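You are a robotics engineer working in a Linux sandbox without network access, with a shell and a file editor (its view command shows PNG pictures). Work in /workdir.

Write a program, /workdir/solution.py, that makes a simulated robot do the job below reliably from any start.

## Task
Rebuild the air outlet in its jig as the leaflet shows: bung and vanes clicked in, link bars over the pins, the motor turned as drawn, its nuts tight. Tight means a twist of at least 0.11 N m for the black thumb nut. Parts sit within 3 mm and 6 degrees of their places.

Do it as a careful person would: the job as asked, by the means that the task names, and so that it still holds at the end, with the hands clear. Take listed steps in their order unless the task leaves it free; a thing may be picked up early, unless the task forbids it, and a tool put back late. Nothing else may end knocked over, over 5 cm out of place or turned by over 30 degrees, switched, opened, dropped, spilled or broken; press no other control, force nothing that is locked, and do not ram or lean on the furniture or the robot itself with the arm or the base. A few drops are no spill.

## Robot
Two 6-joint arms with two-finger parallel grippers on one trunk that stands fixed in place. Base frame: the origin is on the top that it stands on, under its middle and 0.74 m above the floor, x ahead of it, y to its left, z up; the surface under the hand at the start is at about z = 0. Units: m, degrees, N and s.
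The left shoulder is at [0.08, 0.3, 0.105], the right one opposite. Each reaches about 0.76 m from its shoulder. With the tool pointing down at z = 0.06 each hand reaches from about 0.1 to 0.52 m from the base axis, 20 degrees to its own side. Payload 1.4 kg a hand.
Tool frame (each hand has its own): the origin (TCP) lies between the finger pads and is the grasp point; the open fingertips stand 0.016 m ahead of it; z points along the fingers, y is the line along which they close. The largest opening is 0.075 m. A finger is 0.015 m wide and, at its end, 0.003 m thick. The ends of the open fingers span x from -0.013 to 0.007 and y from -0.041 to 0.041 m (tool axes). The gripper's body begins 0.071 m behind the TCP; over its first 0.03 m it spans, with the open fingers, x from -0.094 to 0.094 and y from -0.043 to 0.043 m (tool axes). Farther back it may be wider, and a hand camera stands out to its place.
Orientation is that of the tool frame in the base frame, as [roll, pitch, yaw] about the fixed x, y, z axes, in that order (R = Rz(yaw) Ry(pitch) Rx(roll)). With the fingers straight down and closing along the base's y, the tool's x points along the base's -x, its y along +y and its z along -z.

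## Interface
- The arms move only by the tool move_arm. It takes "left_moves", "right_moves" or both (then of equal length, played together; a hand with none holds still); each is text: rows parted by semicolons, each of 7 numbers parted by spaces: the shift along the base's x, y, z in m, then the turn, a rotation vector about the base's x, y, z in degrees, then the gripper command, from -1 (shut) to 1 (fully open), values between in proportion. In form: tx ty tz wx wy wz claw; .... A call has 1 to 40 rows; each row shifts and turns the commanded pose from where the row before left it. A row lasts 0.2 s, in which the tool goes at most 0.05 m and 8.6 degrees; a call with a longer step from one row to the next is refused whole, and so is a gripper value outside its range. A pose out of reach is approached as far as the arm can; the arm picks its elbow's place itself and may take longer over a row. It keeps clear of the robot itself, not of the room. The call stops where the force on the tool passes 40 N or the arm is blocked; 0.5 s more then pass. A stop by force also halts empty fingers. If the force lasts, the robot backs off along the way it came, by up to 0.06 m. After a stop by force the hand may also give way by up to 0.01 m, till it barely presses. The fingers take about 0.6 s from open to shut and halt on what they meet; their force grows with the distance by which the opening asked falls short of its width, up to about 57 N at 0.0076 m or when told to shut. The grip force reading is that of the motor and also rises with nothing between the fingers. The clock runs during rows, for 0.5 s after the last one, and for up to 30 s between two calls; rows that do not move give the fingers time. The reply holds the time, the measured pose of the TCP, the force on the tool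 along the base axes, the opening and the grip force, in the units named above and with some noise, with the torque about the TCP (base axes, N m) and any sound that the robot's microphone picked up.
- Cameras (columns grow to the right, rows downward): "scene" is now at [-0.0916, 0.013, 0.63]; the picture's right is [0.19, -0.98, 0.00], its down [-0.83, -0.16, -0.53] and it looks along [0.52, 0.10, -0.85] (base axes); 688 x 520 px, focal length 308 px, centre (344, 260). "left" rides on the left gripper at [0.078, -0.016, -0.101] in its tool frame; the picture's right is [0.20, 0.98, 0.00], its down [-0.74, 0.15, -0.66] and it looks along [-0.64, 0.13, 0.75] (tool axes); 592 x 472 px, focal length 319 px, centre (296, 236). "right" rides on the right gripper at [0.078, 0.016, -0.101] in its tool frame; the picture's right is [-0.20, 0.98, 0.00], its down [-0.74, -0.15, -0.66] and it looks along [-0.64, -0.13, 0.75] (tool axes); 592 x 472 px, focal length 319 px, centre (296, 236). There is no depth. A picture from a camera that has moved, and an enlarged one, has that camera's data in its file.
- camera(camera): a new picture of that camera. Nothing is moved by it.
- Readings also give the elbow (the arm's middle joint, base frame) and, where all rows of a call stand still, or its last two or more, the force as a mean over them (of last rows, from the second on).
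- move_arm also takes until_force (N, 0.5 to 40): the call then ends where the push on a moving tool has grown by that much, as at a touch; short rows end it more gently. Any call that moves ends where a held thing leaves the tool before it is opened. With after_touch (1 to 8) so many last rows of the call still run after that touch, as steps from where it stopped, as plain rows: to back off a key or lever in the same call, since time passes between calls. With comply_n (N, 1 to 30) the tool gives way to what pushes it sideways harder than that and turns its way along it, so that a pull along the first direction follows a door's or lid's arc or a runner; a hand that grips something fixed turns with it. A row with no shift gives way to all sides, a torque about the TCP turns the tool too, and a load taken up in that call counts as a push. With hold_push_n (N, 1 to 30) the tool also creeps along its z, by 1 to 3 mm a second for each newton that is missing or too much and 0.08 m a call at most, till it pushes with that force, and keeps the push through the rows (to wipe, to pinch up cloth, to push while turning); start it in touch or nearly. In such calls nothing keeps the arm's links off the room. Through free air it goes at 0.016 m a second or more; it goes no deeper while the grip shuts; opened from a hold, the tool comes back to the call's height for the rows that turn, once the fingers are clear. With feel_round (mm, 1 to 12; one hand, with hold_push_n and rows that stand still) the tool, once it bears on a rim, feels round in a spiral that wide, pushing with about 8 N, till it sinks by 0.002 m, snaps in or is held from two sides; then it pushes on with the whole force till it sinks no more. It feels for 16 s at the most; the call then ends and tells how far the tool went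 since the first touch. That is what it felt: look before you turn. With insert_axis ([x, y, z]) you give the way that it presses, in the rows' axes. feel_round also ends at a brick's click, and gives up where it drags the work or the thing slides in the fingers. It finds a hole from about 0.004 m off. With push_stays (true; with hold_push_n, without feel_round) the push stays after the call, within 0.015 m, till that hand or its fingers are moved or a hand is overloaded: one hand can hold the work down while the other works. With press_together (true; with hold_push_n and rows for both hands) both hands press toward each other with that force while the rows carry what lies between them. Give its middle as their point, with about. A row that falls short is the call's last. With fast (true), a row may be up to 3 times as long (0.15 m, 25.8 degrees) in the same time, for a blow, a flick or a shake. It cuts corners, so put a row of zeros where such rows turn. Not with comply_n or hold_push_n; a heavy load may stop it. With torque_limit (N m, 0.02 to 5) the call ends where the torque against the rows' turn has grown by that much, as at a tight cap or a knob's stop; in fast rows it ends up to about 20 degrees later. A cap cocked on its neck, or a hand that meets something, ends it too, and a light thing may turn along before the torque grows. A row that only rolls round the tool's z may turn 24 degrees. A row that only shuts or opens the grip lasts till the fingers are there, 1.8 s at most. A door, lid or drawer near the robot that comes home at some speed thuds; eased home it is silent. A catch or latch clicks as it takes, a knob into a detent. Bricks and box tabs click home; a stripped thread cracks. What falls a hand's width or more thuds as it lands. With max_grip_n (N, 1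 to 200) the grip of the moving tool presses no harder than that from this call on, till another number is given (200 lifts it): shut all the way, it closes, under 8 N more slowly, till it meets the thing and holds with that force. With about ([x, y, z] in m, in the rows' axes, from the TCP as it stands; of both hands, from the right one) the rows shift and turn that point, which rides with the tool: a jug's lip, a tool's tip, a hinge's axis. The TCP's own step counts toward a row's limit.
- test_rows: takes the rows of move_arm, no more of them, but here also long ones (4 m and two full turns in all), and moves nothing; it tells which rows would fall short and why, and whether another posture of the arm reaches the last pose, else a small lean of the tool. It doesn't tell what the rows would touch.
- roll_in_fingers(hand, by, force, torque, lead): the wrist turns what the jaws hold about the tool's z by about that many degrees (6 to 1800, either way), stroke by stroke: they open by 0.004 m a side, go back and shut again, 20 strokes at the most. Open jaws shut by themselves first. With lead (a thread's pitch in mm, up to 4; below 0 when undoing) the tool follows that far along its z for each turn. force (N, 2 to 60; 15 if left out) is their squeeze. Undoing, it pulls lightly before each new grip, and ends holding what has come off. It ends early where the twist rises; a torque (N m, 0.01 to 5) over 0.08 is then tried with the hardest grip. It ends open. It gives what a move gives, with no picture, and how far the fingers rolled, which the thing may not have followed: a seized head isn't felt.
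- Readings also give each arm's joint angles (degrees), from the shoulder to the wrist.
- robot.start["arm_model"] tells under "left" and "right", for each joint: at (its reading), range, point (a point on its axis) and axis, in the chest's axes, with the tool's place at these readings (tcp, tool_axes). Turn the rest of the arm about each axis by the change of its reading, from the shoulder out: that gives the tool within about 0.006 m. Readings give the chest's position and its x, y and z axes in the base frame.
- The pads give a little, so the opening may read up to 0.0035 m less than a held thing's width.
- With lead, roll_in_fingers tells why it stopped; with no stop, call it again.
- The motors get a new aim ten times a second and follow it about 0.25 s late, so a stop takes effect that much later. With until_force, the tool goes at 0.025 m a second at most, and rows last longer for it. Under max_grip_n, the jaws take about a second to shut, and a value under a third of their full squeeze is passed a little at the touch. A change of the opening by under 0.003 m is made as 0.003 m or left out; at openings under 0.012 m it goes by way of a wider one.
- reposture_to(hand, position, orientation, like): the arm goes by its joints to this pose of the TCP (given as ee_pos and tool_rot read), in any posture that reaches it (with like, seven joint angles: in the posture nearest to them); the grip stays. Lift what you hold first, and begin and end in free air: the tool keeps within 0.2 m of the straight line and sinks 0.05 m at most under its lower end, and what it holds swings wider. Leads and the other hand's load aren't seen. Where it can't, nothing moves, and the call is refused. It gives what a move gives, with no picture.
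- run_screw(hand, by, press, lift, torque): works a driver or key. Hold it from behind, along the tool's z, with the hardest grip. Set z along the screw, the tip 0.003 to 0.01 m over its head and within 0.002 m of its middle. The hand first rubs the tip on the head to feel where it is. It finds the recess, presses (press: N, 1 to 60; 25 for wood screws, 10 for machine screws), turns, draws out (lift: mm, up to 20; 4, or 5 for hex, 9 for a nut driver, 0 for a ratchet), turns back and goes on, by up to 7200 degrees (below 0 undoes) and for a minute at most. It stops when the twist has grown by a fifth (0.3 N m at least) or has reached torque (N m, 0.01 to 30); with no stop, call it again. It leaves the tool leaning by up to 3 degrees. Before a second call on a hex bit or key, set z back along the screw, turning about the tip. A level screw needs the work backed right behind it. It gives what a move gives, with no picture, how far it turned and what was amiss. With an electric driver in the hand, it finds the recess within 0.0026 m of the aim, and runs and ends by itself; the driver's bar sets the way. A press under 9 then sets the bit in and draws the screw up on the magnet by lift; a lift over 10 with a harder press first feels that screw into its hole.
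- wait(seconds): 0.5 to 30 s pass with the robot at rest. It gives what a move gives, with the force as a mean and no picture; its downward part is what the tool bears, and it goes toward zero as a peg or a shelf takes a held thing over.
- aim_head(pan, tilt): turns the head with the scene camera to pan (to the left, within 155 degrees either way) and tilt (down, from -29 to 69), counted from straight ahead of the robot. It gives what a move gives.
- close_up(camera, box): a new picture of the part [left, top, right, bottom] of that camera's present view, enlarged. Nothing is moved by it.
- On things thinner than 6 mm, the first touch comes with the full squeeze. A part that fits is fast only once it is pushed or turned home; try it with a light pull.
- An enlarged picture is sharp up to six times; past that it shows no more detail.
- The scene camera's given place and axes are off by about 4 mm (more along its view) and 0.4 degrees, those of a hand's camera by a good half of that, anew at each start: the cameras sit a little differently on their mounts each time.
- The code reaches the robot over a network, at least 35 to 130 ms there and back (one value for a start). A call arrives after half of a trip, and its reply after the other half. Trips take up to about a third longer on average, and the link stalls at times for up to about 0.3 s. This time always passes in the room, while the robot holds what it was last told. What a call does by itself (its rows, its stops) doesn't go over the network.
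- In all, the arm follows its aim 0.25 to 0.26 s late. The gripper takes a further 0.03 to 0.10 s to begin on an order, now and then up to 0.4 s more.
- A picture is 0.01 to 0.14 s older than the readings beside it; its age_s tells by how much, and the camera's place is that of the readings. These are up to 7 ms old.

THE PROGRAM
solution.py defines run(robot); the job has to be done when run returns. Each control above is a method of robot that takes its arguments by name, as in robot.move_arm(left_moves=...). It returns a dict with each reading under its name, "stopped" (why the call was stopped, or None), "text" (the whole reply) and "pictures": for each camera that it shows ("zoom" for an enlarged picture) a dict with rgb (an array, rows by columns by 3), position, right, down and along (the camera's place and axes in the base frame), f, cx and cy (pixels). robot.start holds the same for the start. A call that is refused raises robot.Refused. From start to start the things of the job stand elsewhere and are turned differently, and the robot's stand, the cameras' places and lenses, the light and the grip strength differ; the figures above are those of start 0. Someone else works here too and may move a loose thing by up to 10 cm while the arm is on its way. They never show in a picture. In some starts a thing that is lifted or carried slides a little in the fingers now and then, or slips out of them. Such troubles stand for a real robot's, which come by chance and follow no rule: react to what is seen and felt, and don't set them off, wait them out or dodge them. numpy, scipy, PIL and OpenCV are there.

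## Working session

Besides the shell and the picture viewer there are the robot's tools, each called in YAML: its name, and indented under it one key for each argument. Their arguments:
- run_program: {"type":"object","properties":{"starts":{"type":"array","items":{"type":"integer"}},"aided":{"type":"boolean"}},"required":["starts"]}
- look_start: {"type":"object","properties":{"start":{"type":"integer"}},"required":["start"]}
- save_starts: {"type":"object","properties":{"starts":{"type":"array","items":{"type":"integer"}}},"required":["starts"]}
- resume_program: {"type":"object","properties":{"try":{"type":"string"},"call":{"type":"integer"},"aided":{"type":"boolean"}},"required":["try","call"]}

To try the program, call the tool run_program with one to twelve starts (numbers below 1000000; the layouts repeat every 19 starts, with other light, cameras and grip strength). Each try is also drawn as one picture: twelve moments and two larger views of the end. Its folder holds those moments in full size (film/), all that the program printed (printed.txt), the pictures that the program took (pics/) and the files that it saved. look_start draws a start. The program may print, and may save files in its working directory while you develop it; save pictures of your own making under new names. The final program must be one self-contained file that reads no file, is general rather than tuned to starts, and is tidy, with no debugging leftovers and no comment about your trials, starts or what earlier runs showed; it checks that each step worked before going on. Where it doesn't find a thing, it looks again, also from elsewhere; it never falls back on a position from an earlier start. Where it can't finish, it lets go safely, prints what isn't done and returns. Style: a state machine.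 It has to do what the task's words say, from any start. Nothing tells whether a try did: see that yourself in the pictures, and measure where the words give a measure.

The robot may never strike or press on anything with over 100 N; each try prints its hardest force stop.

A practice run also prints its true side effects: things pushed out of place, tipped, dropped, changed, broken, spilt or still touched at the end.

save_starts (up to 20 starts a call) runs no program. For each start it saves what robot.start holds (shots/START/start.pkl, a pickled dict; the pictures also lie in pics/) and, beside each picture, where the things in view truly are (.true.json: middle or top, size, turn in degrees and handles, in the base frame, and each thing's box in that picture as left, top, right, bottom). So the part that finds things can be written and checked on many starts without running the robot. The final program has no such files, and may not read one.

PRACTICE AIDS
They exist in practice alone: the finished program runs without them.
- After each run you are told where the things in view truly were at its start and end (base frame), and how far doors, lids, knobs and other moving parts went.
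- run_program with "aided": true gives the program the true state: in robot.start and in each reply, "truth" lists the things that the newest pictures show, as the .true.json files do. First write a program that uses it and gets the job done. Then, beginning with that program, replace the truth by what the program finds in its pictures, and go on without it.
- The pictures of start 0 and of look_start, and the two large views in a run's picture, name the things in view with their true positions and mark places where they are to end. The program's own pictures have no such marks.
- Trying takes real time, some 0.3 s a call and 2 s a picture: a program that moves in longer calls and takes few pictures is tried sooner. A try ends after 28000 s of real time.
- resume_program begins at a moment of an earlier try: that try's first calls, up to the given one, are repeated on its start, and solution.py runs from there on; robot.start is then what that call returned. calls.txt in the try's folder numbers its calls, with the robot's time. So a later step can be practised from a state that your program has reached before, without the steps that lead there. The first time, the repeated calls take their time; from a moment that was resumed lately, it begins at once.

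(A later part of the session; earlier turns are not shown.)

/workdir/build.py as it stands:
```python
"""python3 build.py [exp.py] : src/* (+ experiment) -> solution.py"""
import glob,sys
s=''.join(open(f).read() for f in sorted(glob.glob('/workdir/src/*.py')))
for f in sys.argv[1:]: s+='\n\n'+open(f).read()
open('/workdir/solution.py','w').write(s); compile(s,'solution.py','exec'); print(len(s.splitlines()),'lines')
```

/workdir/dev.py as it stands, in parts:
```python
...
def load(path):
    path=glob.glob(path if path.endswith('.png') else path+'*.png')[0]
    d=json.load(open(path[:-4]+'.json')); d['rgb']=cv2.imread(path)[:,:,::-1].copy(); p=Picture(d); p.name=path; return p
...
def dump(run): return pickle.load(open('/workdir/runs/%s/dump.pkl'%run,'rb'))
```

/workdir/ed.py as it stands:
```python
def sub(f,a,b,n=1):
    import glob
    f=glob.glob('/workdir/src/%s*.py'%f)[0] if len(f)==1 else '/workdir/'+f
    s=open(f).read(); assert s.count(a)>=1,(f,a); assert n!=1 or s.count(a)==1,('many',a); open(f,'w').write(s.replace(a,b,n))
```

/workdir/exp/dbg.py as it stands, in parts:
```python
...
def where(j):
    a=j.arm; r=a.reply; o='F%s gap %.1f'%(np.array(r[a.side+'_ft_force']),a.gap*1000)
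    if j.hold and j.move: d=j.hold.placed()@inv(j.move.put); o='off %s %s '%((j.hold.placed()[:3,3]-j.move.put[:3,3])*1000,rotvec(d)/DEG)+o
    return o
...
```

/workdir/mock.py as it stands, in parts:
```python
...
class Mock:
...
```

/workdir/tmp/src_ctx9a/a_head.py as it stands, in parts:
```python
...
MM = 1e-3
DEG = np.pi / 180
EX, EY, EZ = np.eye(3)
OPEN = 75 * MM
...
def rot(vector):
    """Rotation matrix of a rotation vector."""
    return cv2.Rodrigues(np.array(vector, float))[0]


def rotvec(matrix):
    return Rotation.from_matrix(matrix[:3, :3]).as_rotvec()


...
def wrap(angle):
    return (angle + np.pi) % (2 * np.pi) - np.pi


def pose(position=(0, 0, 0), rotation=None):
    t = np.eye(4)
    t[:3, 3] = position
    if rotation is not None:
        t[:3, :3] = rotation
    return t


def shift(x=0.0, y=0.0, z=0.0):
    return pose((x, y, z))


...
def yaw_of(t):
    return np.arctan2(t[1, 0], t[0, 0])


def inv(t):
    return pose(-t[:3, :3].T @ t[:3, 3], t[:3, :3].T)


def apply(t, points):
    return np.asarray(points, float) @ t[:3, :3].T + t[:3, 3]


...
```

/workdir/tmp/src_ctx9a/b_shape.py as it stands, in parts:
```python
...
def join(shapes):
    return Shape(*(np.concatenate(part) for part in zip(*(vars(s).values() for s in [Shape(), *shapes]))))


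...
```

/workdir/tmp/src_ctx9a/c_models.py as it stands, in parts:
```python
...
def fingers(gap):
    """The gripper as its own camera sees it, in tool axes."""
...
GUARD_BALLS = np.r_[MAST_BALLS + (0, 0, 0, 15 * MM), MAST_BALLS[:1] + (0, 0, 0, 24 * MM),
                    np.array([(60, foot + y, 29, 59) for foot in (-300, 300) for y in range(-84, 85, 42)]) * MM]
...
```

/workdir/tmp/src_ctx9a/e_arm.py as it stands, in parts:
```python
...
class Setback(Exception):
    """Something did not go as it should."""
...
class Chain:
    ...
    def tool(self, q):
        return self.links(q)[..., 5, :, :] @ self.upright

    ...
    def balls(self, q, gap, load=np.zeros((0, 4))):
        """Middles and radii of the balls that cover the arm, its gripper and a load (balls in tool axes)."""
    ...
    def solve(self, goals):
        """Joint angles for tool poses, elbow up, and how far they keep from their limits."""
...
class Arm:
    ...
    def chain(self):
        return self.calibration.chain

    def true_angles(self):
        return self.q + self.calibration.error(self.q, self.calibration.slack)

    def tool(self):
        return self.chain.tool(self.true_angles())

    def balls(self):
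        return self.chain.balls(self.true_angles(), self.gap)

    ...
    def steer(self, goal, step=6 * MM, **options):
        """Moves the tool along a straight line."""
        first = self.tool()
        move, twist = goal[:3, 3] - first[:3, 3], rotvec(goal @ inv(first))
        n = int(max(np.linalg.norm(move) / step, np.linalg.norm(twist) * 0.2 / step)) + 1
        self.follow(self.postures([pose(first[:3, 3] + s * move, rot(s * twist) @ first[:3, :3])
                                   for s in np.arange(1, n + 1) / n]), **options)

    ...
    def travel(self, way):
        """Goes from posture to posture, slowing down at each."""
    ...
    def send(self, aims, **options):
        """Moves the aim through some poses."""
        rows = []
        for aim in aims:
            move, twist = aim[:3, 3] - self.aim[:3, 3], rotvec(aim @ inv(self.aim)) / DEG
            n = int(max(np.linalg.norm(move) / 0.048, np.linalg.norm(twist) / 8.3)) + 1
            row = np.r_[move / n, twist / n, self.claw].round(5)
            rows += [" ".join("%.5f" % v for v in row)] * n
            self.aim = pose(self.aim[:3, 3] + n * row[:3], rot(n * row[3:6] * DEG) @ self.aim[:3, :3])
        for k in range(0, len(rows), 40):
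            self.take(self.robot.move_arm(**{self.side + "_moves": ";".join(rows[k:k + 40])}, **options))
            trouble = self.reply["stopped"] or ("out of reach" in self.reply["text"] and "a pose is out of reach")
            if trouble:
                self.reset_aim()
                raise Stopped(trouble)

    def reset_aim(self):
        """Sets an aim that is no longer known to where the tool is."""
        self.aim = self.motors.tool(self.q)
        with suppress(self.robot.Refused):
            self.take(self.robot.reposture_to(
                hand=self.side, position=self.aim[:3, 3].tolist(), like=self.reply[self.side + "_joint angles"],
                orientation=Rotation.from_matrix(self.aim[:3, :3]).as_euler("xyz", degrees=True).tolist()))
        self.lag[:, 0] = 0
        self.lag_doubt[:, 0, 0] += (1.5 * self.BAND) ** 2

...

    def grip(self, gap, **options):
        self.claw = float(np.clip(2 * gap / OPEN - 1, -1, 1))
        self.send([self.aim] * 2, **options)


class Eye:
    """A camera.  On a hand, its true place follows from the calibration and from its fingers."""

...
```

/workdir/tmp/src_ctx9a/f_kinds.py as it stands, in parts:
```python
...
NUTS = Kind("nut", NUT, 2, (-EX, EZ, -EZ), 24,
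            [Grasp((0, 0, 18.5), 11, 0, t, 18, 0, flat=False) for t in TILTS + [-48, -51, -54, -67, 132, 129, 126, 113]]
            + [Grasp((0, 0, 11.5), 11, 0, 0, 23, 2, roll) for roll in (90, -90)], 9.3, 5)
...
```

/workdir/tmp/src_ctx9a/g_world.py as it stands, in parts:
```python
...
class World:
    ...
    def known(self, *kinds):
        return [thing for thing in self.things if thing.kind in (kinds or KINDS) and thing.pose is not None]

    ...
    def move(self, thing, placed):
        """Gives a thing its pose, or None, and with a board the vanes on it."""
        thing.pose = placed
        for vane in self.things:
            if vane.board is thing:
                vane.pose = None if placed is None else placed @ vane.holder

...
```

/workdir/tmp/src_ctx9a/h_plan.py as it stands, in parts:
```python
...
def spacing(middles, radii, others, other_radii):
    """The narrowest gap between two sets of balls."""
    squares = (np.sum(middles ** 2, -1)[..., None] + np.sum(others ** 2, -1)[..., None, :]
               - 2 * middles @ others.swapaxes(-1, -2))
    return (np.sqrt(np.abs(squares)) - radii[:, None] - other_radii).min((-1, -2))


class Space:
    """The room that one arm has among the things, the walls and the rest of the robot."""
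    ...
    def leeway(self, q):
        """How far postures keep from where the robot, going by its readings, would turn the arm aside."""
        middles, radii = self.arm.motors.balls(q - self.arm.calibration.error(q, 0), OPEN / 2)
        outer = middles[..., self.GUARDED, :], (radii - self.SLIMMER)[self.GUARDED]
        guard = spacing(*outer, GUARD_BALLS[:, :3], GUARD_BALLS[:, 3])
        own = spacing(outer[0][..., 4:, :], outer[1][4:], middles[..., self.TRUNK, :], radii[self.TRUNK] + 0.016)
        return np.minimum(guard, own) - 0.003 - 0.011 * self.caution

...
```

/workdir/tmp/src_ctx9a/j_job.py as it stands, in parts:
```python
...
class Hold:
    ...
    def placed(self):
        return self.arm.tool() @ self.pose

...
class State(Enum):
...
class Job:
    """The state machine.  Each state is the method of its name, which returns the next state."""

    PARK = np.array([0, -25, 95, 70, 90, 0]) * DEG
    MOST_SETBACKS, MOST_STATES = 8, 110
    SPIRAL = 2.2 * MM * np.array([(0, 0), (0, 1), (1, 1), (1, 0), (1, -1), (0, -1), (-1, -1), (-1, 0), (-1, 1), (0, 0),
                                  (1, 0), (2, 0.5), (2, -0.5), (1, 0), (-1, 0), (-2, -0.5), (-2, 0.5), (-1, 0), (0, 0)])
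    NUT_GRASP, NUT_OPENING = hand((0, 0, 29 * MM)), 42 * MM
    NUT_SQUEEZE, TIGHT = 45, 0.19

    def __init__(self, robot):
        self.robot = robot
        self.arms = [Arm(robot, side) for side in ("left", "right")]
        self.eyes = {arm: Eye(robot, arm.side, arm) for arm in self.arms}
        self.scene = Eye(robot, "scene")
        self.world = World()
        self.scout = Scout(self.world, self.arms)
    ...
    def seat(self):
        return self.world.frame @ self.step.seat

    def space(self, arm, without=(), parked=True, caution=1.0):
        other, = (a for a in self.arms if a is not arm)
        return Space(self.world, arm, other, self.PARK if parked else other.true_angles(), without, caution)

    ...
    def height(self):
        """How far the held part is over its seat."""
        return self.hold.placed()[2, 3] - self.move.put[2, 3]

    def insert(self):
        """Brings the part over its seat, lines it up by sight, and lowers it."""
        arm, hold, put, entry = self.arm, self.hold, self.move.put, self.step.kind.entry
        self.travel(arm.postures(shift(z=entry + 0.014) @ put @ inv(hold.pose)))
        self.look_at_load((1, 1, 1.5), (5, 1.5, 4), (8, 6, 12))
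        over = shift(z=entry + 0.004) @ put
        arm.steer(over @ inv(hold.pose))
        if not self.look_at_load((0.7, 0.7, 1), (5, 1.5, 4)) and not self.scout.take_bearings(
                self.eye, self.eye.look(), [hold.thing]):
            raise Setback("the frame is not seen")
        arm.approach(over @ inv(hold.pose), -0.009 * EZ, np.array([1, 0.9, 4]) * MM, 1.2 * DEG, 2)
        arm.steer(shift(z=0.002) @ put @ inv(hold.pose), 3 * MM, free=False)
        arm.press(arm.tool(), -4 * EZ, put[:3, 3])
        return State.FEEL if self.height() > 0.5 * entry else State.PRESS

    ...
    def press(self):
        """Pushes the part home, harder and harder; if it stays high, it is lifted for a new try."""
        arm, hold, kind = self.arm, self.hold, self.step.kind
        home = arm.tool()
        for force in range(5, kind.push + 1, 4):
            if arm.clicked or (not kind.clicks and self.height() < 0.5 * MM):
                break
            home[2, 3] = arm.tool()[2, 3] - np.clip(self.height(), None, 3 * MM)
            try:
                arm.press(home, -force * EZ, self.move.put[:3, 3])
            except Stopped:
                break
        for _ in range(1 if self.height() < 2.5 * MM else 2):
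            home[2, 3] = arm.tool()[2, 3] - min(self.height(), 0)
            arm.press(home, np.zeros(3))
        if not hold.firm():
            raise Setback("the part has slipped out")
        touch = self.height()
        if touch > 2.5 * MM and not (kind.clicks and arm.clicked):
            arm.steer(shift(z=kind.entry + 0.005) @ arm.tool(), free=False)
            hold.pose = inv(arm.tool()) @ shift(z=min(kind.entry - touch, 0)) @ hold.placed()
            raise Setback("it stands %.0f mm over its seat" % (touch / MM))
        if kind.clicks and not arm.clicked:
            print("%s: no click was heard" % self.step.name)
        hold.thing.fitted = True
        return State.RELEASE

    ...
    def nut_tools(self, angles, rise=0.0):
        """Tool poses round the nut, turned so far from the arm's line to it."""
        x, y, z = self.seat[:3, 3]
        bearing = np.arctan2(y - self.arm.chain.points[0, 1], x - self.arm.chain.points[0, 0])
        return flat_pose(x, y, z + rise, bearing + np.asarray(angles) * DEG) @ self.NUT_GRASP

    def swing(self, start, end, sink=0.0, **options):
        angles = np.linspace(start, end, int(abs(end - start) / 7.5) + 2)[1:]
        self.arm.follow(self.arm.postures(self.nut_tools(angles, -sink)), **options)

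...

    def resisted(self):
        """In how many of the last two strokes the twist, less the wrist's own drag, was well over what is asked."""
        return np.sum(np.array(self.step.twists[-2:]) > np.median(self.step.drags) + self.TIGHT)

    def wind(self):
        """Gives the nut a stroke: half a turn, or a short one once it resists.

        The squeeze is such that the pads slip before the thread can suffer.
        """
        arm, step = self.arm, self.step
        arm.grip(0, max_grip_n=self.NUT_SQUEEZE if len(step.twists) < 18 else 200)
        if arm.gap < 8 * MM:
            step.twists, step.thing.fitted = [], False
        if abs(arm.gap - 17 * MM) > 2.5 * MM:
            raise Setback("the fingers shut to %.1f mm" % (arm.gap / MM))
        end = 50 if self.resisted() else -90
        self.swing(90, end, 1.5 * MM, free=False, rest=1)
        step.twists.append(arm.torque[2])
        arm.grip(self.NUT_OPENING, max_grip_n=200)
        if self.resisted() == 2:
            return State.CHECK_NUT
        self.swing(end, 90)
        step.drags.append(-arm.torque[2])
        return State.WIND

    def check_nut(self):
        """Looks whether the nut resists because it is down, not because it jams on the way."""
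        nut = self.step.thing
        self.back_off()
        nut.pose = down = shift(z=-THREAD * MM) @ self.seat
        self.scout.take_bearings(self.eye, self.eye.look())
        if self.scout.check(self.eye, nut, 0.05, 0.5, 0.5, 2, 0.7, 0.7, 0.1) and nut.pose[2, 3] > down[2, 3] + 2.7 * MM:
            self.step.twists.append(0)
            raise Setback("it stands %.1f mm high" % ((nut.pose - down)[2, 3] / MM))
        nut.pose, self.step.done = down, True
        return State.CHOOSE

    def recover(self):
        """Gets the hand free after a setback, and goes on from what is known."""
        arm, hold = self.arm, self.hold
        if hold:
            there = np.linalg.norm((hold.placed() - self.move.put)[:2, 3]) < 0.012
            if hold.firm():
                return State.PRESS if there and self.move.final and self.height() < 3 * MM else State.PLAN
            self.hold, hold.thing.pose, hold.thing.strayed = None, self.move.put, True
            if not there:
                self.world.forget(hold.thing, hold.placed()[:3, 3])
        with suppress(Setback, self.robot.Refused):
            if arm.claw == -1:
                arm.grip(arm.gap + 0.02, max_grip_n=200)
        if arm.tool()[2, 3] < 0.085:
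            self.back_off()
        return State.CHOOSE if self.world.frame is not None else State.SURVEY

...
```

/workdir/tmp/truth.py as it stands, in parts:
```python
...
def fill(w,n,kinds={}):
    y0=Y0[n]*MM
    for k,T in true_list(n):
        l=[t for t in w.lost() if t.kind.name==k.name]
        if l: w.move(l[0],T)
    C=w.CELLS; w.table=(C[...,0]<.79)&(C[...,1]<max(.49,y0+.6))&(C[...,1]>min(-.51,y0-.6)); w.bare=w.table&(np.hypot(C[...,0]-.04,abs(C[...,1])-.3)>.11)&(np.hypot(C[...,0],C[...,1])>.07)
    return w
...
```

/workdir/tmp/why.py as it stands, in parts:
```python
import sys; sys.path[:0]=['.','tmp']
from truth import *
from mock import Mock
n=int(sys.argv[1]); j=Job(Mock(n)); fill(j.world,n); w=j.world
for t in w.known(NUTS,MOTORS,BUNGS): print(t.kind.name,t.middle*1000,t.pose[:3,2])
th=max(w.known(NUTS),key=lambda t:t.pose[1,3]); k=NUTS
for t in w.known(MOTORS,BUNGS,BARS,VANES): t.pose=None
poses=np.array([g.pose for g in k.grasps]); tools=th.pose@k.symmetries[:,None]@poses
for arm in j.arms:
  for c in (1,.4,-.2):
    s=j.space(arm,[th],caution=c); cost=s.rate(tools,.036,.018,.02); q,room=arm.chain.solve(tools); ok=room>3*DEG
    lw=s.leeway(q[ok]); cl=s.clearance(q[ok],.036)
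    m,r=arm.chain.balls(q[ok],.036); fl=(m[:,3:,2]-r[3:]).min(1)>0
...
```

```bash
cd /workdir && python3 - <<'E'
from ed import sub
sub('e','''            row = np.r_[move / n, twist / n, self.claw].round(5)
            rows += [" ".join("%.5f" % v for v in row)] * n''','''            row = np.r_[(move / n).round(4), (twist / n).round(2), self.claw]
            rows += [" ".join("%.4f" % v for v in row)] * n''')
sub('e','"""Moves the aim through some poses."""','"""Moves the aim through some poses, in rows that are rounded as the robot rounds them."""')
sub('e','(1.5 * self.BAND) ** 2','(0.7 * self.BAND) ** 2')
sub('e','''    def grip(self, gap, **options):
        self.claw = float(np.clip(2 * gap / OPEN - 1, -1, 1))
        self.send([self.aim] * 2, **options)
''','''    def grip(self, gap, **options):
        """Sets the fingers.  If something keeps them from opening, they are not left to bear on it."""
        self.claw = float(np.clip(2 * gap / OPEN - 1, -1, 1))
        self.send([self.aim] * 2, **options)
        if 5 * MM < self.gap < min(gap, OPEN) - 3.5 * MM:
            self.grip(self.gap - 2.5 * MM)
''')
sub('j','''        touch = self.height()
        if touch > 2.5 * MM and not (kind.clicks and arm.clicked):
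            arm.steer(shift(z=kind.entry + 0.005) @ arm.tool(), free=False)
            hold.pose = inv(arm.tool()) @ shift(z=min(kind.entry - touch, 0)) @ hold.placed()
            raise Setback("it stands %.0f mm over its seat" % (touch / MM))
''','''        touch, aside = self.height(), self.aside()
        if (touch > 2.5 * MM or aside > 6 * MM) and not (kind.clicks and arm.clicked):
            arm.steer(shift(z=kind.entry + 0.005 - min(touch, 0)) @ arm.tool(), free=False)
            hold.pose = inv(arm.tool()) @ shift(z=min(kind.entry - touch, 0)) @ hold.placed()
            raise Setback("it stands %.0f mm over its seat and %.0f mm beside it" % (touch / MM, aside / MM))
''')
sub('j','''    def insert(self):''','''    def aside(self):
        """How far the held part is beside its seat."""
        return np.linalg.norm((self.hold.placed() - self.move.put)[:2, 3])

    def insert(self):''')
sub('j','''            there = np.linalg.norm((hold.placed() - self.move.put)[:2, 3]) < 0.012
''','''            there = self.aside() < 0.012
''')
a=open('src/j_job.py').read()
i=a.index('    def resisted(self):'); k=a.index('    def check_nut(self):')
a=a[:i]+'''    def wind(self):
        """Gives the nut a stroke: half a turn, or a short one once it resists.

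        It is tight when, in two strokes, the twist less the wrist's own drag was well over what is asked.
        """
        arm, step = self.arm, self.step
        arm.grip(0, max_grip_n=self.NUT_SQUEEZE if len(step.twists) < 18 else 200)
        if arm.gap < 8 * MM:
            step.twists, step.thing.fitted = [], False
        if abs(arm.gap - 17 * MM) > 2.5 * MM:
            raise Setback("the fingers shut to %.1f mm" % (arm.gap / MM))
        end = 45 if step.twists and step.twists[-1] > self.TIGHT / 2 else -90
        try:
            self.swing(90, end, 1.5 * MM, free=False, rest=1, torque_limit=self.TIGHT)
            step.twists.append(arm.torque[2] - np.median(step.drags))
        except Stopped:
            rolled_off = arm.gap < 8 * MM
            step.twists.append(self.TIGHT * (0.9 if rolled_off else 1))
        arm.grip(self.NUT_OPENING, max_grip_n=200)
        if sum(twist >= self.TIGHT for twist in step.twists) >= 2:
            return State.CHECK_NUT
        self.swing(wrap(yaw_of(arm.tool()) - yaw_of(self.nut_tools(0))) / DEG, 90)
        step.drags.append(-arm.torque[2])
        return State.WIND

'''+a[k:]
open('src/j_job.py','w').write(a)
sub('j','self.step.twists.append(0)','self.step.twists = [0] * len(self.step.twists)')
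sub('j','45, 0.19','45, 0.2')
E
python3 tmp/why.py 11; cat exp/tr.py | head -60
```

```text
motor [ 306.95 -332.96   16.  ] [0. 0. 1.]
bung [ 404. -462.   13.] [0. 0. 1.]
nut [  91. -428.    9.] [-1.    0.07  0.  ]
nut [ 425. -549.    9.] [-0.81  0.59  0.  ]
left 1 0 inf 65 0 [] [-54.92 -54.86 -50.2 ]
left 0.4 0 inf 65 0 [] [-48.32 -48.26 -44.9 ]
left -0.2 0 inf 65 0 [] [-41.72 -41.66 -41.3 ]
right 1 0 inf 225 19 [-39.98 -38.23 -29.63 -26.54 -24.82] [-29.63 -26.54 -24.82]
right 0.4 0 inf 225 19 [-33.38 -31.63 -23.03 -19.94 -18.22] [-24.63 -19.94 -18.22]
right -0.2 0 inf 225 19 [-26.78 -25.03 -16.43 -13.34 -11.62] [-21.96 -13.34 -11.62]
import time,pickle,re
def rows_to(arm,poses,cur=None):
    cur=arm.aim if cur is None else cur; rows=[]
    for a in poses:
        rows.append(' '.join('%.5f'%v for v in np.r_[a[:3,3]-cur[:3,3],rotvec(a@inv(cur))/DEG,0])); cur=a
    return ';'.join(rows)
def clear(c,q):
    m,r=c.balls(q,.0375)
    dm=np.linalg.norm(m[...,3:,None,:]-MAST_BALLS[:,:3],axis=-1)-r[3:,None]-MAST_BALLS[:,3]
    own=np.linalg.norm(m[...,11:,None,:]-m[...,None,:6,:],axis=-1)-r[11:,None]-r[:6]
    return np.minimum(dm.min((-1,-2)),own.min((-1,-2)))
def run(robot):
    np.set_printoptions(precision=1,suppress=True,linewidth=200)
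    j=Job(robot)
    for arm in j.arms: arm.travel([arm.true_angles(),j.PARK])
    arm=j.arms[1]; c=arm.motors; R=np.random.default_rng(int(robot.start['right_ee_pos'][0]*1e4)); out=[]; t0=time.time(); demo=None
    while time.time()-t0<330:
        p=c.points[0]*(R.random()<.5); a=R.uniform(-2.2,2.2); d=R.uniform(.08,.3)
        g=hand((p[0]+d*np.cos(a),p[1]+d*np.sin(a),R.uniform(.02,.2)),R.uniform(-3.2,3.2),R.uniform(-55,55)*DEG)
        q,room=c.solve(g)
        if room<2*DEG or not -.05<clear(c,q)<.01: continue
        for k in range(20):
            s=q+R.normal(0,(20,15,20,20,15,25))*DEG
            if clear(c,s)>.06 and (s>c.range[:,0]+.05).all() and (s<c.range[:,1]-.05).all() and s[2]>.6 and c.tool(s)[2,3]>.02 and clear(c,np.linspace(j.PARK,s,12)).min()>.05: break
        else: continue
        path=np.r_[np.linspace(j.PARK,s,9)[1:],np.linspace(s,q,33)[1:]]
        try: t=robot.test_rows(right_moves=rows_to(arm,c.tool(path)))['text']
        except robot.Refused as e: t='REFUSED '+str(e)
        out.append((path,t))
        if 'short: row 2' in t and 'body' in t and c.tool(path)[:,2,3].min()>.12: demo=path
    pickle.dump(out,open('tr.pkl','wb')); print(len(out),demo is not None)
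    def show(): print('q-aim',(arm.q-arm.motors.solve(arm.aim)[0])/DEG,(arm.motors.tool(arm.q)-arm.aim)[:3,3]*1000,arm.reply['stopped'],'|',[l for l in arm.reply['text'].split('\n') if not l.startswith(('left','right_','chest','head','time'))])
    def go(aims):
        try: arm.send(aims)
        except Stopped: pass
        show()
    arm.send(c.tool(np.linspace(j.PARK,demo[7],20))); show()
    go(c.tool(demo[8:34]))
    go([arm.aim]*2)
    go(c.tool(demo[33:6:-1]))
    arm.lose_aim(False); show()
```

```bash
cd /workdir && cat > tmp/why2.py <<'E'
import sys; sys.path[:0]=['.','tmp']
from truth import *
from mock import Mock
np.set_printoptions(precision=1,suppress=True,linewidth=200)
n=11; j=Job(Mock(n)); fill(j.world,n); w=j.world
th=max(w.known(NUTS),key=lambda t:t.pose[1,3]); arm=j.arms[1]; s=j.space(arm,[th],caution=0)
head=apply(th.pose,(0,0,.0185)); mid=th.middle
R=[]
for yaw in range(-180,180,10):
  for tilt in range(-60,61,10):
    for roll in range(-40,41,10):
        T=pose(head,rot(EZ*yaw*DEG)@rot(EX*roll*DEG)@rot(-EY*tilt*DEG)@np.diag([-1.,1,-1]))@shift(z=-.011)
        R.append((yaw,tilt,roll,T))
T=np.array([r[3] for r in R]); q,room=arm.chain.solve(T); ok=room>2*DEG
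m,r=arm.chain.balls(q,.03); floor=(m[:,3:,2]-r[3:]).min(1)
lw=s.leeway(q)+.003
mm,rr=arm.motors.balls(q,OPEN/2); outer=mm[:,s.GUARDED],(rr-s.SLIMMER)[s.GUARDED]
d=np.linalg.norm(outer[0][:,:,None]-GUARD_BALLS[:,:3],axis=-1)-outer[1][:,None]-GUARD_BALLS[:,3]
own=spacing(outer[0][...,4:,:],outer[1][4:],mm[...,s.TRUNK,:],rr[s.TRUNK]+.016)
for k in sorted(np.where(ok&(floor>-.003))[0],key=lambda k:-lw[k])[:25]:
    print(R[k][:3],'lw %.1f floor %.1f own %.1f'%(lw[k]*1000,floor[k]*1000,own[k]*1000),'ball',np.unravel_index(d[k].argmin(),d[k].shape),q[k]/DEG)
E
python3 tmp/why2.py; cat tmp/lee.py; cat fr6.py | head -50
```

```text
(-80, -30, 20) lw -4.7 floor -2.5 own 20.5 ball (np.int64(24), np.int64(15)) [-89.6  19.1 124.1  70.5  78.  -18.7]
(-70, -30, -10) lw -5.0 floor 0.0 own 19.5 ball (np.int64(24), np.int64(15)) [-69.6  16.3 125.7  68.5  98.4   5.4]
(-70, -30, 0) lw -5.0 floor 2.8 own 16.9 ball (np.int64(21), np.int64(15)) [-74.7  16.  125.4  68.5  92.4  -4.1]
(-70, -20, 0) lw -5.1 floor 3.0 own 4.1 ball (np.int64(24), np.int64(15)) [-75.2   5.4 131.4  63.1  91.8  -4.9]
(-60, -20, -20) lw -5.2 floor -2.2 own -2.3 ball (np.int64(21), np.int64(15)) [-57.7   6.  133.6  62.3 107.9   9.3]
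(-70, -40, 0) lw -5.5 floor -2.5 own 30.2 ball (np.int64(21), np.int64(15)) [-74.4  26.2 119.6  74.2  92.8  -3.3]
(-70, -20, 10) lw -5.7 floor 0.3 own 7.0 ball (np.int64(21), np.int64(15)) [-81.6   7.  130.4  64.2  84.8 -14.4]
(-60, -30, -20) lw -5.8 floor -2.5 own 16.6 ball (np.int64(21), np.int64(15)) [-59.5  16.5 127.3  67.8 107.   10.7]
(-80, -20, 20) lw -5.9 floor -2.2 own 7.7 ball (np.int64(24), np.int64(15)) [-92.3   9.3 130.   65.2  76.  -18.9]
(-70, -30, -20) lw -5.9 floor -2.5 own 27.0 ball (np.int64(24), np.int64(15)) [-64.6  18.1 125.4  69.4 104.4  15. ]
(-80, -30, 10) lw -6.1 floor 0.0 own 17.7 ball (np.int64(24), np.int64(15)) [-84.8  16.9 124.9  69.1  83.8  -9.2]
(-70, -20, -10) lw -6.1 floor 0.3 own 6.4 ball (np.int64(24), np.int64(15)) [-68.7   5.7 131.8  63.   98.9   4.7]
(-70, -30, 10) lw -6.3 floor 0.0 own 19.6 ball (np.int64(21), np.int64(15)) [-79.8  17.2 124.5  69.5  86.4 -13.5]
(-60, -20, -10) lw -6.4 floor 0.3 own -0.5 ball (np.int64(21), np.int64(15)) [-64.2   4.4 133.2  62.  100.8  -0.6]
(-80, -40, 0) lw -6.6 floor -2.5 own 32.7 ball (np.int64(22), np.int64(15)) [-79.7  26.3 119.3  74.4  89.8   0.2]
(-60, -30, -10) lw -7.0 floor 0.0 own 12.9 ball (np.int64(21), np.int64(15)) [-64.6  15.2 127.   67.5 101.    1. ]
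(-70, -20, -20) lw -7.1 floor -2.2 own 9.9 ball (np.int64(24), np.int64(15)) [-62.4   8.  131.5  63.9 105.9  14.5]
(-70, -20, 20) lw -7.1 floor -2.2 own 15.1 ball (np.int64(21), np.int64(15)) [-87.6  10.5 128.8  66.3  78.3 -23.8]
(-80, -20, 10) lw -7.3 floor 0.3 own 4.6 ball (np.int64(24), np.int64(15)) [-86.1   6.5 131.   63.6  82.8  -9.2]
(-80, -30, 0) lw -7.3 floor 2.8 own 20.1 ball (np.int64(24), np.int64(15)) [-79.7  16.2 125.2  68.6  89.8   0.3]
(-60, -20, 0) lw -7.7 floor 3.0 own 3.4 ball (np.int64(21), np.int64(15)) [-70.8   4.8 132.1  62.8  93.7 -10.2]
(-70, -30, 20) lw -7.7 floor -2.5 own 26.9 ball (np.int64(21), np.int64(15)) [-84.5  19.9 123.1  71.4  80.7 -22.8]
(-90, -30, 20) lw -8.1 floor -2.5 own 15.1 ball (np.int64(24), np.int64(15)) [-94.7  17.9 125.6  69.2  75.3 -14.5]
(-80, -30, -10) lw -8.2 floor 0.0 own 27.2 ball (np.int64(24), np.int64(15)) [-74.6  17.  124.8  69.2  95.9   9.7]
(-60, -30, 0) lw -8.3 floor 2.8 own 15.2 ball (np.int64(21), np.int64(15)) [-69.8  15.4 126.2  68.1  94.9  -8.5]
import sys; sys.path.insert(0,'.')
from dev import *
import io,contextlib
with contextlib.redirect_stdout(io.StringIO()): from fr4 import B,F,c,st
class R: start=st
a=Arm(R,'right'); s=Space.__new__(Space); s.arm=a; s.caution=0
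QB=np.array([b[1] for b in B]); QF=np.array(F)
k=lambda Q:Q[c.balls(Q,.0375)[0][:,:,1].max(1)<.1]
QB=k(QB); l=s.leeway(QB)*1000+3
print(np.percentile(l,[1,10,50,75,90,95,99,100]),np.percentile(s.leeway(k(QF))*1000+3,[.1,1,5]), s.leeway(Job.PARK))
import collections
C=collections.defaultdict(list)
for q in QB[l>12]:
    m,r=c.balls(q,.0375); O=np.r_[GUARD_BALLS,np.c_[m[:7],r[:7]+.016]]
    d=np.linalg.norm(m[11:,None]-O[:,:3],axis=2)-r[11:,None]-O[:,3]; i,j=np.unravel_index(d.argmin(),d.shape); C[i+11,j].append(d.min()*1000)
for key,v in sorted(C.items()): print(key,len(v),np.percentile(v,[0,50,100]))
from fr4 import *
from scipy.optimize import minimize
QB=np.array([b[1] for b in B]); QF=np.array(F)[::2]
def keep(Q): return Q[c.balls(Q,.0375)[0][:,:,1].max(1)<.1]
QB,QF=keep(QB),keep(QF)
def prep(Q):
    m,r=c.balls(Q,.0375); k=np.r_[7:28,28:len(r):3]
    return m[:,k],r[k],m[:,:7],r[:7],k
PB,PF=prep(QB),prep(QF); k=PB[4]
grp=np.where(k<11,0,np.where(k<15,1,np.where(k<24,2,np.where(k<27,3,np.where(k==27,4,5)))))
def seg(m,a,b):
    d=b-a; t=np.clip((m-a)@d/(d@d),0,1); return np.linalg.norm(m-a-t[...,None]*d,axis=-1)
def clear(x,P):
    m,r,t,tr,_=P; r=r+np.r_[x[:5],0][grp]*MM
    mast=np.linalg.norm(m[:,:,None]-MAST_BALLS[:,:3],axis=-1)-MAST_BALLS[:,3]-np.r_[x[5],x[6],[x[7]]*12]*MM
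    own=np.linalg.norm(m[:,4:,None]-t[:,None],axis=-1)-tr-np.r_[x[8],x[9],[x[10]]*5]*MM
    cap=seg(m[:,4:],np.array([60,-300-x[11],x[12]])*MM,np.array([60,-300+x[11],x[12]])*MM)-x[13]*MM
    return np.minimum((mast.min(2)-r).min(1),(np.minimum(own.min(2),cap)-r[4:]).min(1))*1000
def loss(x):
    b,f=clear(x,PB),clear(x,PF)
    return np.mean(np.where(b>0,np.sqrt(b**2+4)*2,np.sqrt(b**2+4)*.5))+3*np.mean(np.maximum(0,-f))
x=np.array([-10,-10,0,0,-20,10,10,10,0,10,10,70,30,60.])
r=minimize(loss,x,method='Powell',options=dict(maxfev=900,xtol=.1,ftol=.003)); x=r.x
print('fore wrist body back cam',x[:5].round(),'mast',x[5:8].round(),'own',x[8:11].round(),'cap',x[11:].round(),r.fun)
print(np.percentile(clear(x,PB),[1,10,50,75,90,95,99,100]),np.percentile(clear(x,PF),[.1,1,5]))
```

```bash
cd /workdir && python3 - <<'E'
import pickle
D=pickle.load(open('runs/026_start0/tr.pkl','rb'))
seen=0
for p,t in D[:40]:
    if seen<5 and len(t)>20: print(t[:420].replace('\n',' | ')); print(); seen+=1
E
cat fr4.py | head -30
```

```text
right hand would fall short: row 32, 33, 34, 35, 36, 37, 38, 39, 40 (row 32: the arm would meet the robot's body; short by 0.006 m and 2.0 degrees; no clear posture reaches the last pose from here)

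right hand would fall short: row 33, 34, 35, 36, 37, 38, 39, 40 (row 33: the arm would meet the robot's body; short by 0.007 m and 2.0 degrees; no clear posture reaches the last pose from here)

right hand would fall short: row 34, 35, 36, 37, 38, 39, 40 (row 34: the arm would meet the robot's body; short by 0.01 m and 2.0 degrees; no clear posture reaches the last pose from here; it does with the tool turned by [9.0, -4.0, -12.0] degrees about the base axes)

right hand would fall short: row 38, 39, 40 (row 38: the arm would meet the robot's body; short by 0.006 m and 2.0 degrees; no clear posture reaches the last pose from here; it does with the tool turned by [-6.0, 28.0, 8.0] degrees about the base axes)

every row is in reach

from dev import *
import re,collections
st=pickle.load(open('shots/0/start.pkl','rb')); c=Chain(st,'right')
print([np.round(pickle.load(open('shots/%d/start.pkl'%n,'rb'))['arm_model']['right']['point'][0][:2],3).tolist() for n in range(19)])
O=pickle.load(open('runs/026_start0/tr.pkl','rb'))+pickle.load(open('runs/026_start9/tr.pkl','rb'))
print(collections.Counter(re.sub(r'[-\d.]+','#',t)[:110] for p,t in O).most_common(8))
B=[];F=[]
for p,t in O:
    m=re.search(r'short: row (\d+)',t)
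    if not m: F+=list(p[8::4])+[p[-1]]; continue
    k=int(m.group(1))-1; s=re.search(r'short by ([\d.]+) m',t)
    if k<9 or 'body' not in t: continue
    step=np.linalg.norm((c.tool(p[k])-c.tool(p[k-1]))[:3,3])
    B.append((p[k],p[k-1],float(s.group(1)),step)); F+=list(p[8:k-1:4])
def pairs(q):
    m,r=c.balls(q,.0375)
    dm=np.linalg.norm(m[...,3:,None,:]-MAST_BALLS[:,:3],axis=-1)-r[3:,None]-MAST_BALLS[:,3]
    own=np.linalg.norm(m[...,11:,None,:]-m[...,None,:7,:],axis=-1)-r[11:,None]-r[:7]
    return dm,own
if __name__=='__main__':
    print(len(B),len(F),'short',np.percentile([b[2] for b in B],[5,50,95])*1000,'step',np.percentile([b[3] for b in B],[5,50,95])*1000)
    dm,own=pairs(np.array([b[1] for b in B])); G=collections.defaultdict(list)
    for a,b in zip(dm,own):
        if a.min()<b.min(): i,j=np.unravel_index(a.argmin(),a.shape); G['mast',min(i+3,28),min(j,2)].append(a.min()*1000)
        else: i,j=np.unravel_index(b.argmin(),b.shape); G['own',min(i+11,28),j].append(b.min()*1000)
    for k in sorted(G):
        if len(G[k])>3: print(*k,len(G[k]),np.percentile(G[k],[0,10,50,90,100]).round())
    al=np.minimum(dm.min((1,2)),own.min((1,2)))*1000; print(np.percentile(al,[1,10,50,75,90,95,99,100]))
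```

```bash
cd /workdir && cat > exp/tr2.py <<'E'
import pickle,re
def rows_to(arm,poses,claw):
    cur=arm.aim; rows=[]
    for a in poses:
        rows.append(' '.join('%.5f'%v for v in np.r_[a[:3,3]-cur[:3,3],rotvec(a@inv(cur))/DEG,claw])); cur=a
    return ';'.join(rows)
def run(robot):
    np.set_printoptions(precision=1,suppress=True,linewidth=200)
    j=Job(robot)
    for arm in j.arms: arm.travel([arm.true_angles(),j.PARK])
    arm=j.arms[1]; c=arm.motors; s=Space.__new__(Space); s.arm=arm; s.caution=0; out=[]
    arm.grip(.036)
    for head in ((.084,-.4275,.009),(.091,-.428,.009)):
      for yaw in range(-180,180,10):
        for tilt in range(-50,51,10):
          for roll in (-15,0,15):
            T=pose(head,rot(EZ*yaw*DEG)@rot(EX*roll*DEG)@rot(-EY*tilt*DEG)@np.diag([-1.,1,-1]))@shift(z=-.011)
            q,room=c.solve(np.array([shift(z=h)@T for h in (.06,.04,.03,.02,.01,0)]))
            if room.min()<2*DEG: continue
            lw=s.leeway(q[-1])+.003
            if lw<-.028 or (head[0]>.09)!=(abs(yaw+90)<35): continue
            mid=q[0].copy(); mid[1:]=j.PARK[1:]+np.array([25,-15,0,0,0])*DEG
            path=np.r_[np.linspace(j.PARK,mid,9)[1:],np.linspace(mid,q[0],9)[1:],q[1:]]
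            try: t=robot.test_rows(right_moves=rows_to(arm,c.tool(path),-.04))['text']
            except robot.Refused as e: t='REFUSED '+str(e)
            out.append((yaw,tilt,roll,lw,q,t))
    pickle.dump(out,open('tr.pkl','wb')); print(len(out))
    print([(o[:3],round(o[3]*1000)) for o in out if 'every' in o[5]])
E
python3 build.py exp/tr2.py
```

```text
2256 lines
```

run_program:
  starts: [11]

```text
start 11: the program ran to its end; ended at 27 s after 231 calls; force stops 0; side effects: none; picture: runs/030_start11/film.png
truly, at the start (base frame, m): link bar middle [0.234, 0.343, 0.021], turned -74.0 degrees; link bar middle [0.282, 0.357, 0.021], turned -74.0 degrees; swing motor middle [0.307, -0.333, 0.016], turned -39.0 degrees; air vane middle [0.372, 0.1, 0.042], turned -83.0 degrees; air vane middle [0.376, 0.061, 0.042], turned -83.0 degrees; air vane middle [0.381, 0.021, 0.042], turned -83.0 degrees; air vane middle [0.385, -0.019, 0.042], turned -83.0 degrees; air vane middle [0.397, -0.204, 0.042], turned -84.0 degrees; air vane middle [0.401, -0.244, 0.042], turned -84.0 degrees; air vane middle [0.405, -0.284, 0.042], turned -84.0 degrees; air vane middle [0.409, -0.323, 0.042], turned -84.0 degrees; black thumb nut middle [0.091, -0.428, 0.009], turned -4.0 degrees; black thumb nut middle [0.425, -0.549, 0.009], turned -36.0 degrees; drain bung middle [0.404, -0.462, 0.013], turned -21.0 degrees; vane board middle [0.407, -0.263, 0.01], turned -84.0 degrees; link board middle [0.258, 0.35, 0.009], turned -74.0 degrees
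truly, at the end (base frame, m): link bar middle [0.234, 0.343, 0.021], turned -74.0 degrees; link bar middle [0.282, 0.357, 0.021], turned -74.0 degrees; air vane middle [0.372, 0.1, 0.042], turned -83.0 degrees; air vane middle [0.376, 0.061, 0.042], turned -83.0 degrees; air vane middle [0.381, 0.021, 0.042], turned -83.0 degrees; air vane middle [0.385, -0.019, 0.042], turned -83.0 degrees; air vane middle [0.397, -0.204, 0.042], turned -84.0 degrees; air vane middle [0.401, -0.244, 0.042], turned -84.0 degrees; air vane middle [0.405, -0.284, 0.042], turned -84.0 degrees; air vane middle [0.409, -0.323, 0.042], turned -84.0 degrees; black thumb nut middle [0.091, -0.428, 0.009], turned -4.0 degrees; black thumb nut middle [0.425, -0.549, 0.009], turned -36.0 degrees; drain bung middle [0.404, -0.462, 0.013], turned -21.0 degrees; link board middle [0.258, 0.35, 0.009], turned -74.0 degrees; vane board middle [0.407, -0.263, 0.01], turned -84.0 degrees; motor board middle [0.293, -0.42, 0.01], turned -90.0 degrees
228
[((-50, -40, -15), -10), ((-50, -40, 0), -12), ((-50, -30, -15), -9), ((-50, -30, 0), -12), ((-50, -30, 15), -14), ((-50, -20, 0), -11), ((-50, -20, 15), -13), ((-50, -10, 15), -14), ((-50, 0, 15), -16), ((-50, 10, 15), -19), ((-40, -40, -15), -13), ((-40, -40, 0), -15), ((-40, -30, -15), -12), ((-40, -30, 0), -15), ((-40, -30, 15), -17), ((-40, -20, 0), -14), ((-40, -20, 15), -16), ((-40, -10, 15), -17), ((-40, 0, 15), -19), ((-40, 10, 15), -22), ((-30, -40, -15), -16), ((-30, -40, 0), -18), ((-30, -30, 0), -18), ((-30, -30, 15), -20), ((-30, -20, 0), -17), ((-30, -20, 15), -20), ((-30, -10, 0), -20), ((-30, -10, 15), -19), ((-30, 0, 0), -22), ((-30, 0, 15), -22), ((-20, -50, -15), -19), ((-20, -50, 0), -22), ((-20, -40, -15), -18), ((-20, -40, 0), -21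), ((-20, -30, 15), -23), ((-20, -20, 15), -22), ((-20, -10, 15), -22), ((-20, 0, 15), -25), ((-120, -40, 0), -19), ((-120, -40, 15), -17), ((-120, -30, -15), -20), ((-120, -30, 0), -20), ((-120, -30, 15), -18), ((-120, -20, -15), -20), ((-120, -20, 0), -20), ((-120, -20, 15), -22), ((-120, -10, -15), -21), ((-120, -10, 0), -21), ((-120, 0, -15), -22), ((-110, -40, 0), -15), ((-110, -40, 15), -13), ((-110, -30, -15), -17), ((-110, -30, 0), -16), ((-110, -30, 15), -15), ((-110, -20, -15), -17), ((-110, -20, 0), -17), ((-110, -20, 15), -16), ((-110, -10, -15), -18), ((-110, -10, 0), -18), ((-110, -10, 15), -22), ((-110, 0, -15), -19), ((-110, 10, -15), -20), ((-100, -40, 15), -10), ((-100, -30, -15), -13), ((-100, -30, 0), -13), ((-100, -30, 15), -11), ((-100, -20, -15), -14), ((-100, -20, 0), -14), ((-100, -20, 15), -12), ((-100, -10, -15), -15), ((-100, -10, 0), -15), ((-100, 0, -15), -17), ((-100, 0, 0), -17), ((-100, 10, -15), -18), ((-90, -30, -15), -10), ((-90, -30, 0), -9), ((-90, -30, 15), -8), ((-90, -20, -15), -11), ((-90, -20, 0), -11), ((-90, -20, 15), -9), ((-90, -10, -15), -12), ((-90, -10, 0), -12), ((-90, 0, -15), -13), ((-90, 10, -15), -15), ((-80, -30, -15), -7), ((-80, -30, 0), -6), ((-80, -30, 15), -4), ((-80, -20, -15), -8), ((-80, -20, 0), -7), ((-80, -20, 15), -5), ((-80, -10, -15), -9), ((-70, -30, -15), -4), ((-70, -30, 0), -2), ((-70, -30, 15), -1), ((-70, -20, -15), -5), ((-70, -20, 0), -3), ((-70, -20, 15), -2), ((-70, -10, -15), -11), ((-60, -30, -15), -1), ((-60, -30, 0), -3), ((-60, -30, 15), -5), ((-60, -20, -15), -2), ((-60, -20, 0), -2), ((-60, -20, 15), -4), ((-60, -10, 15), -5)]
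```

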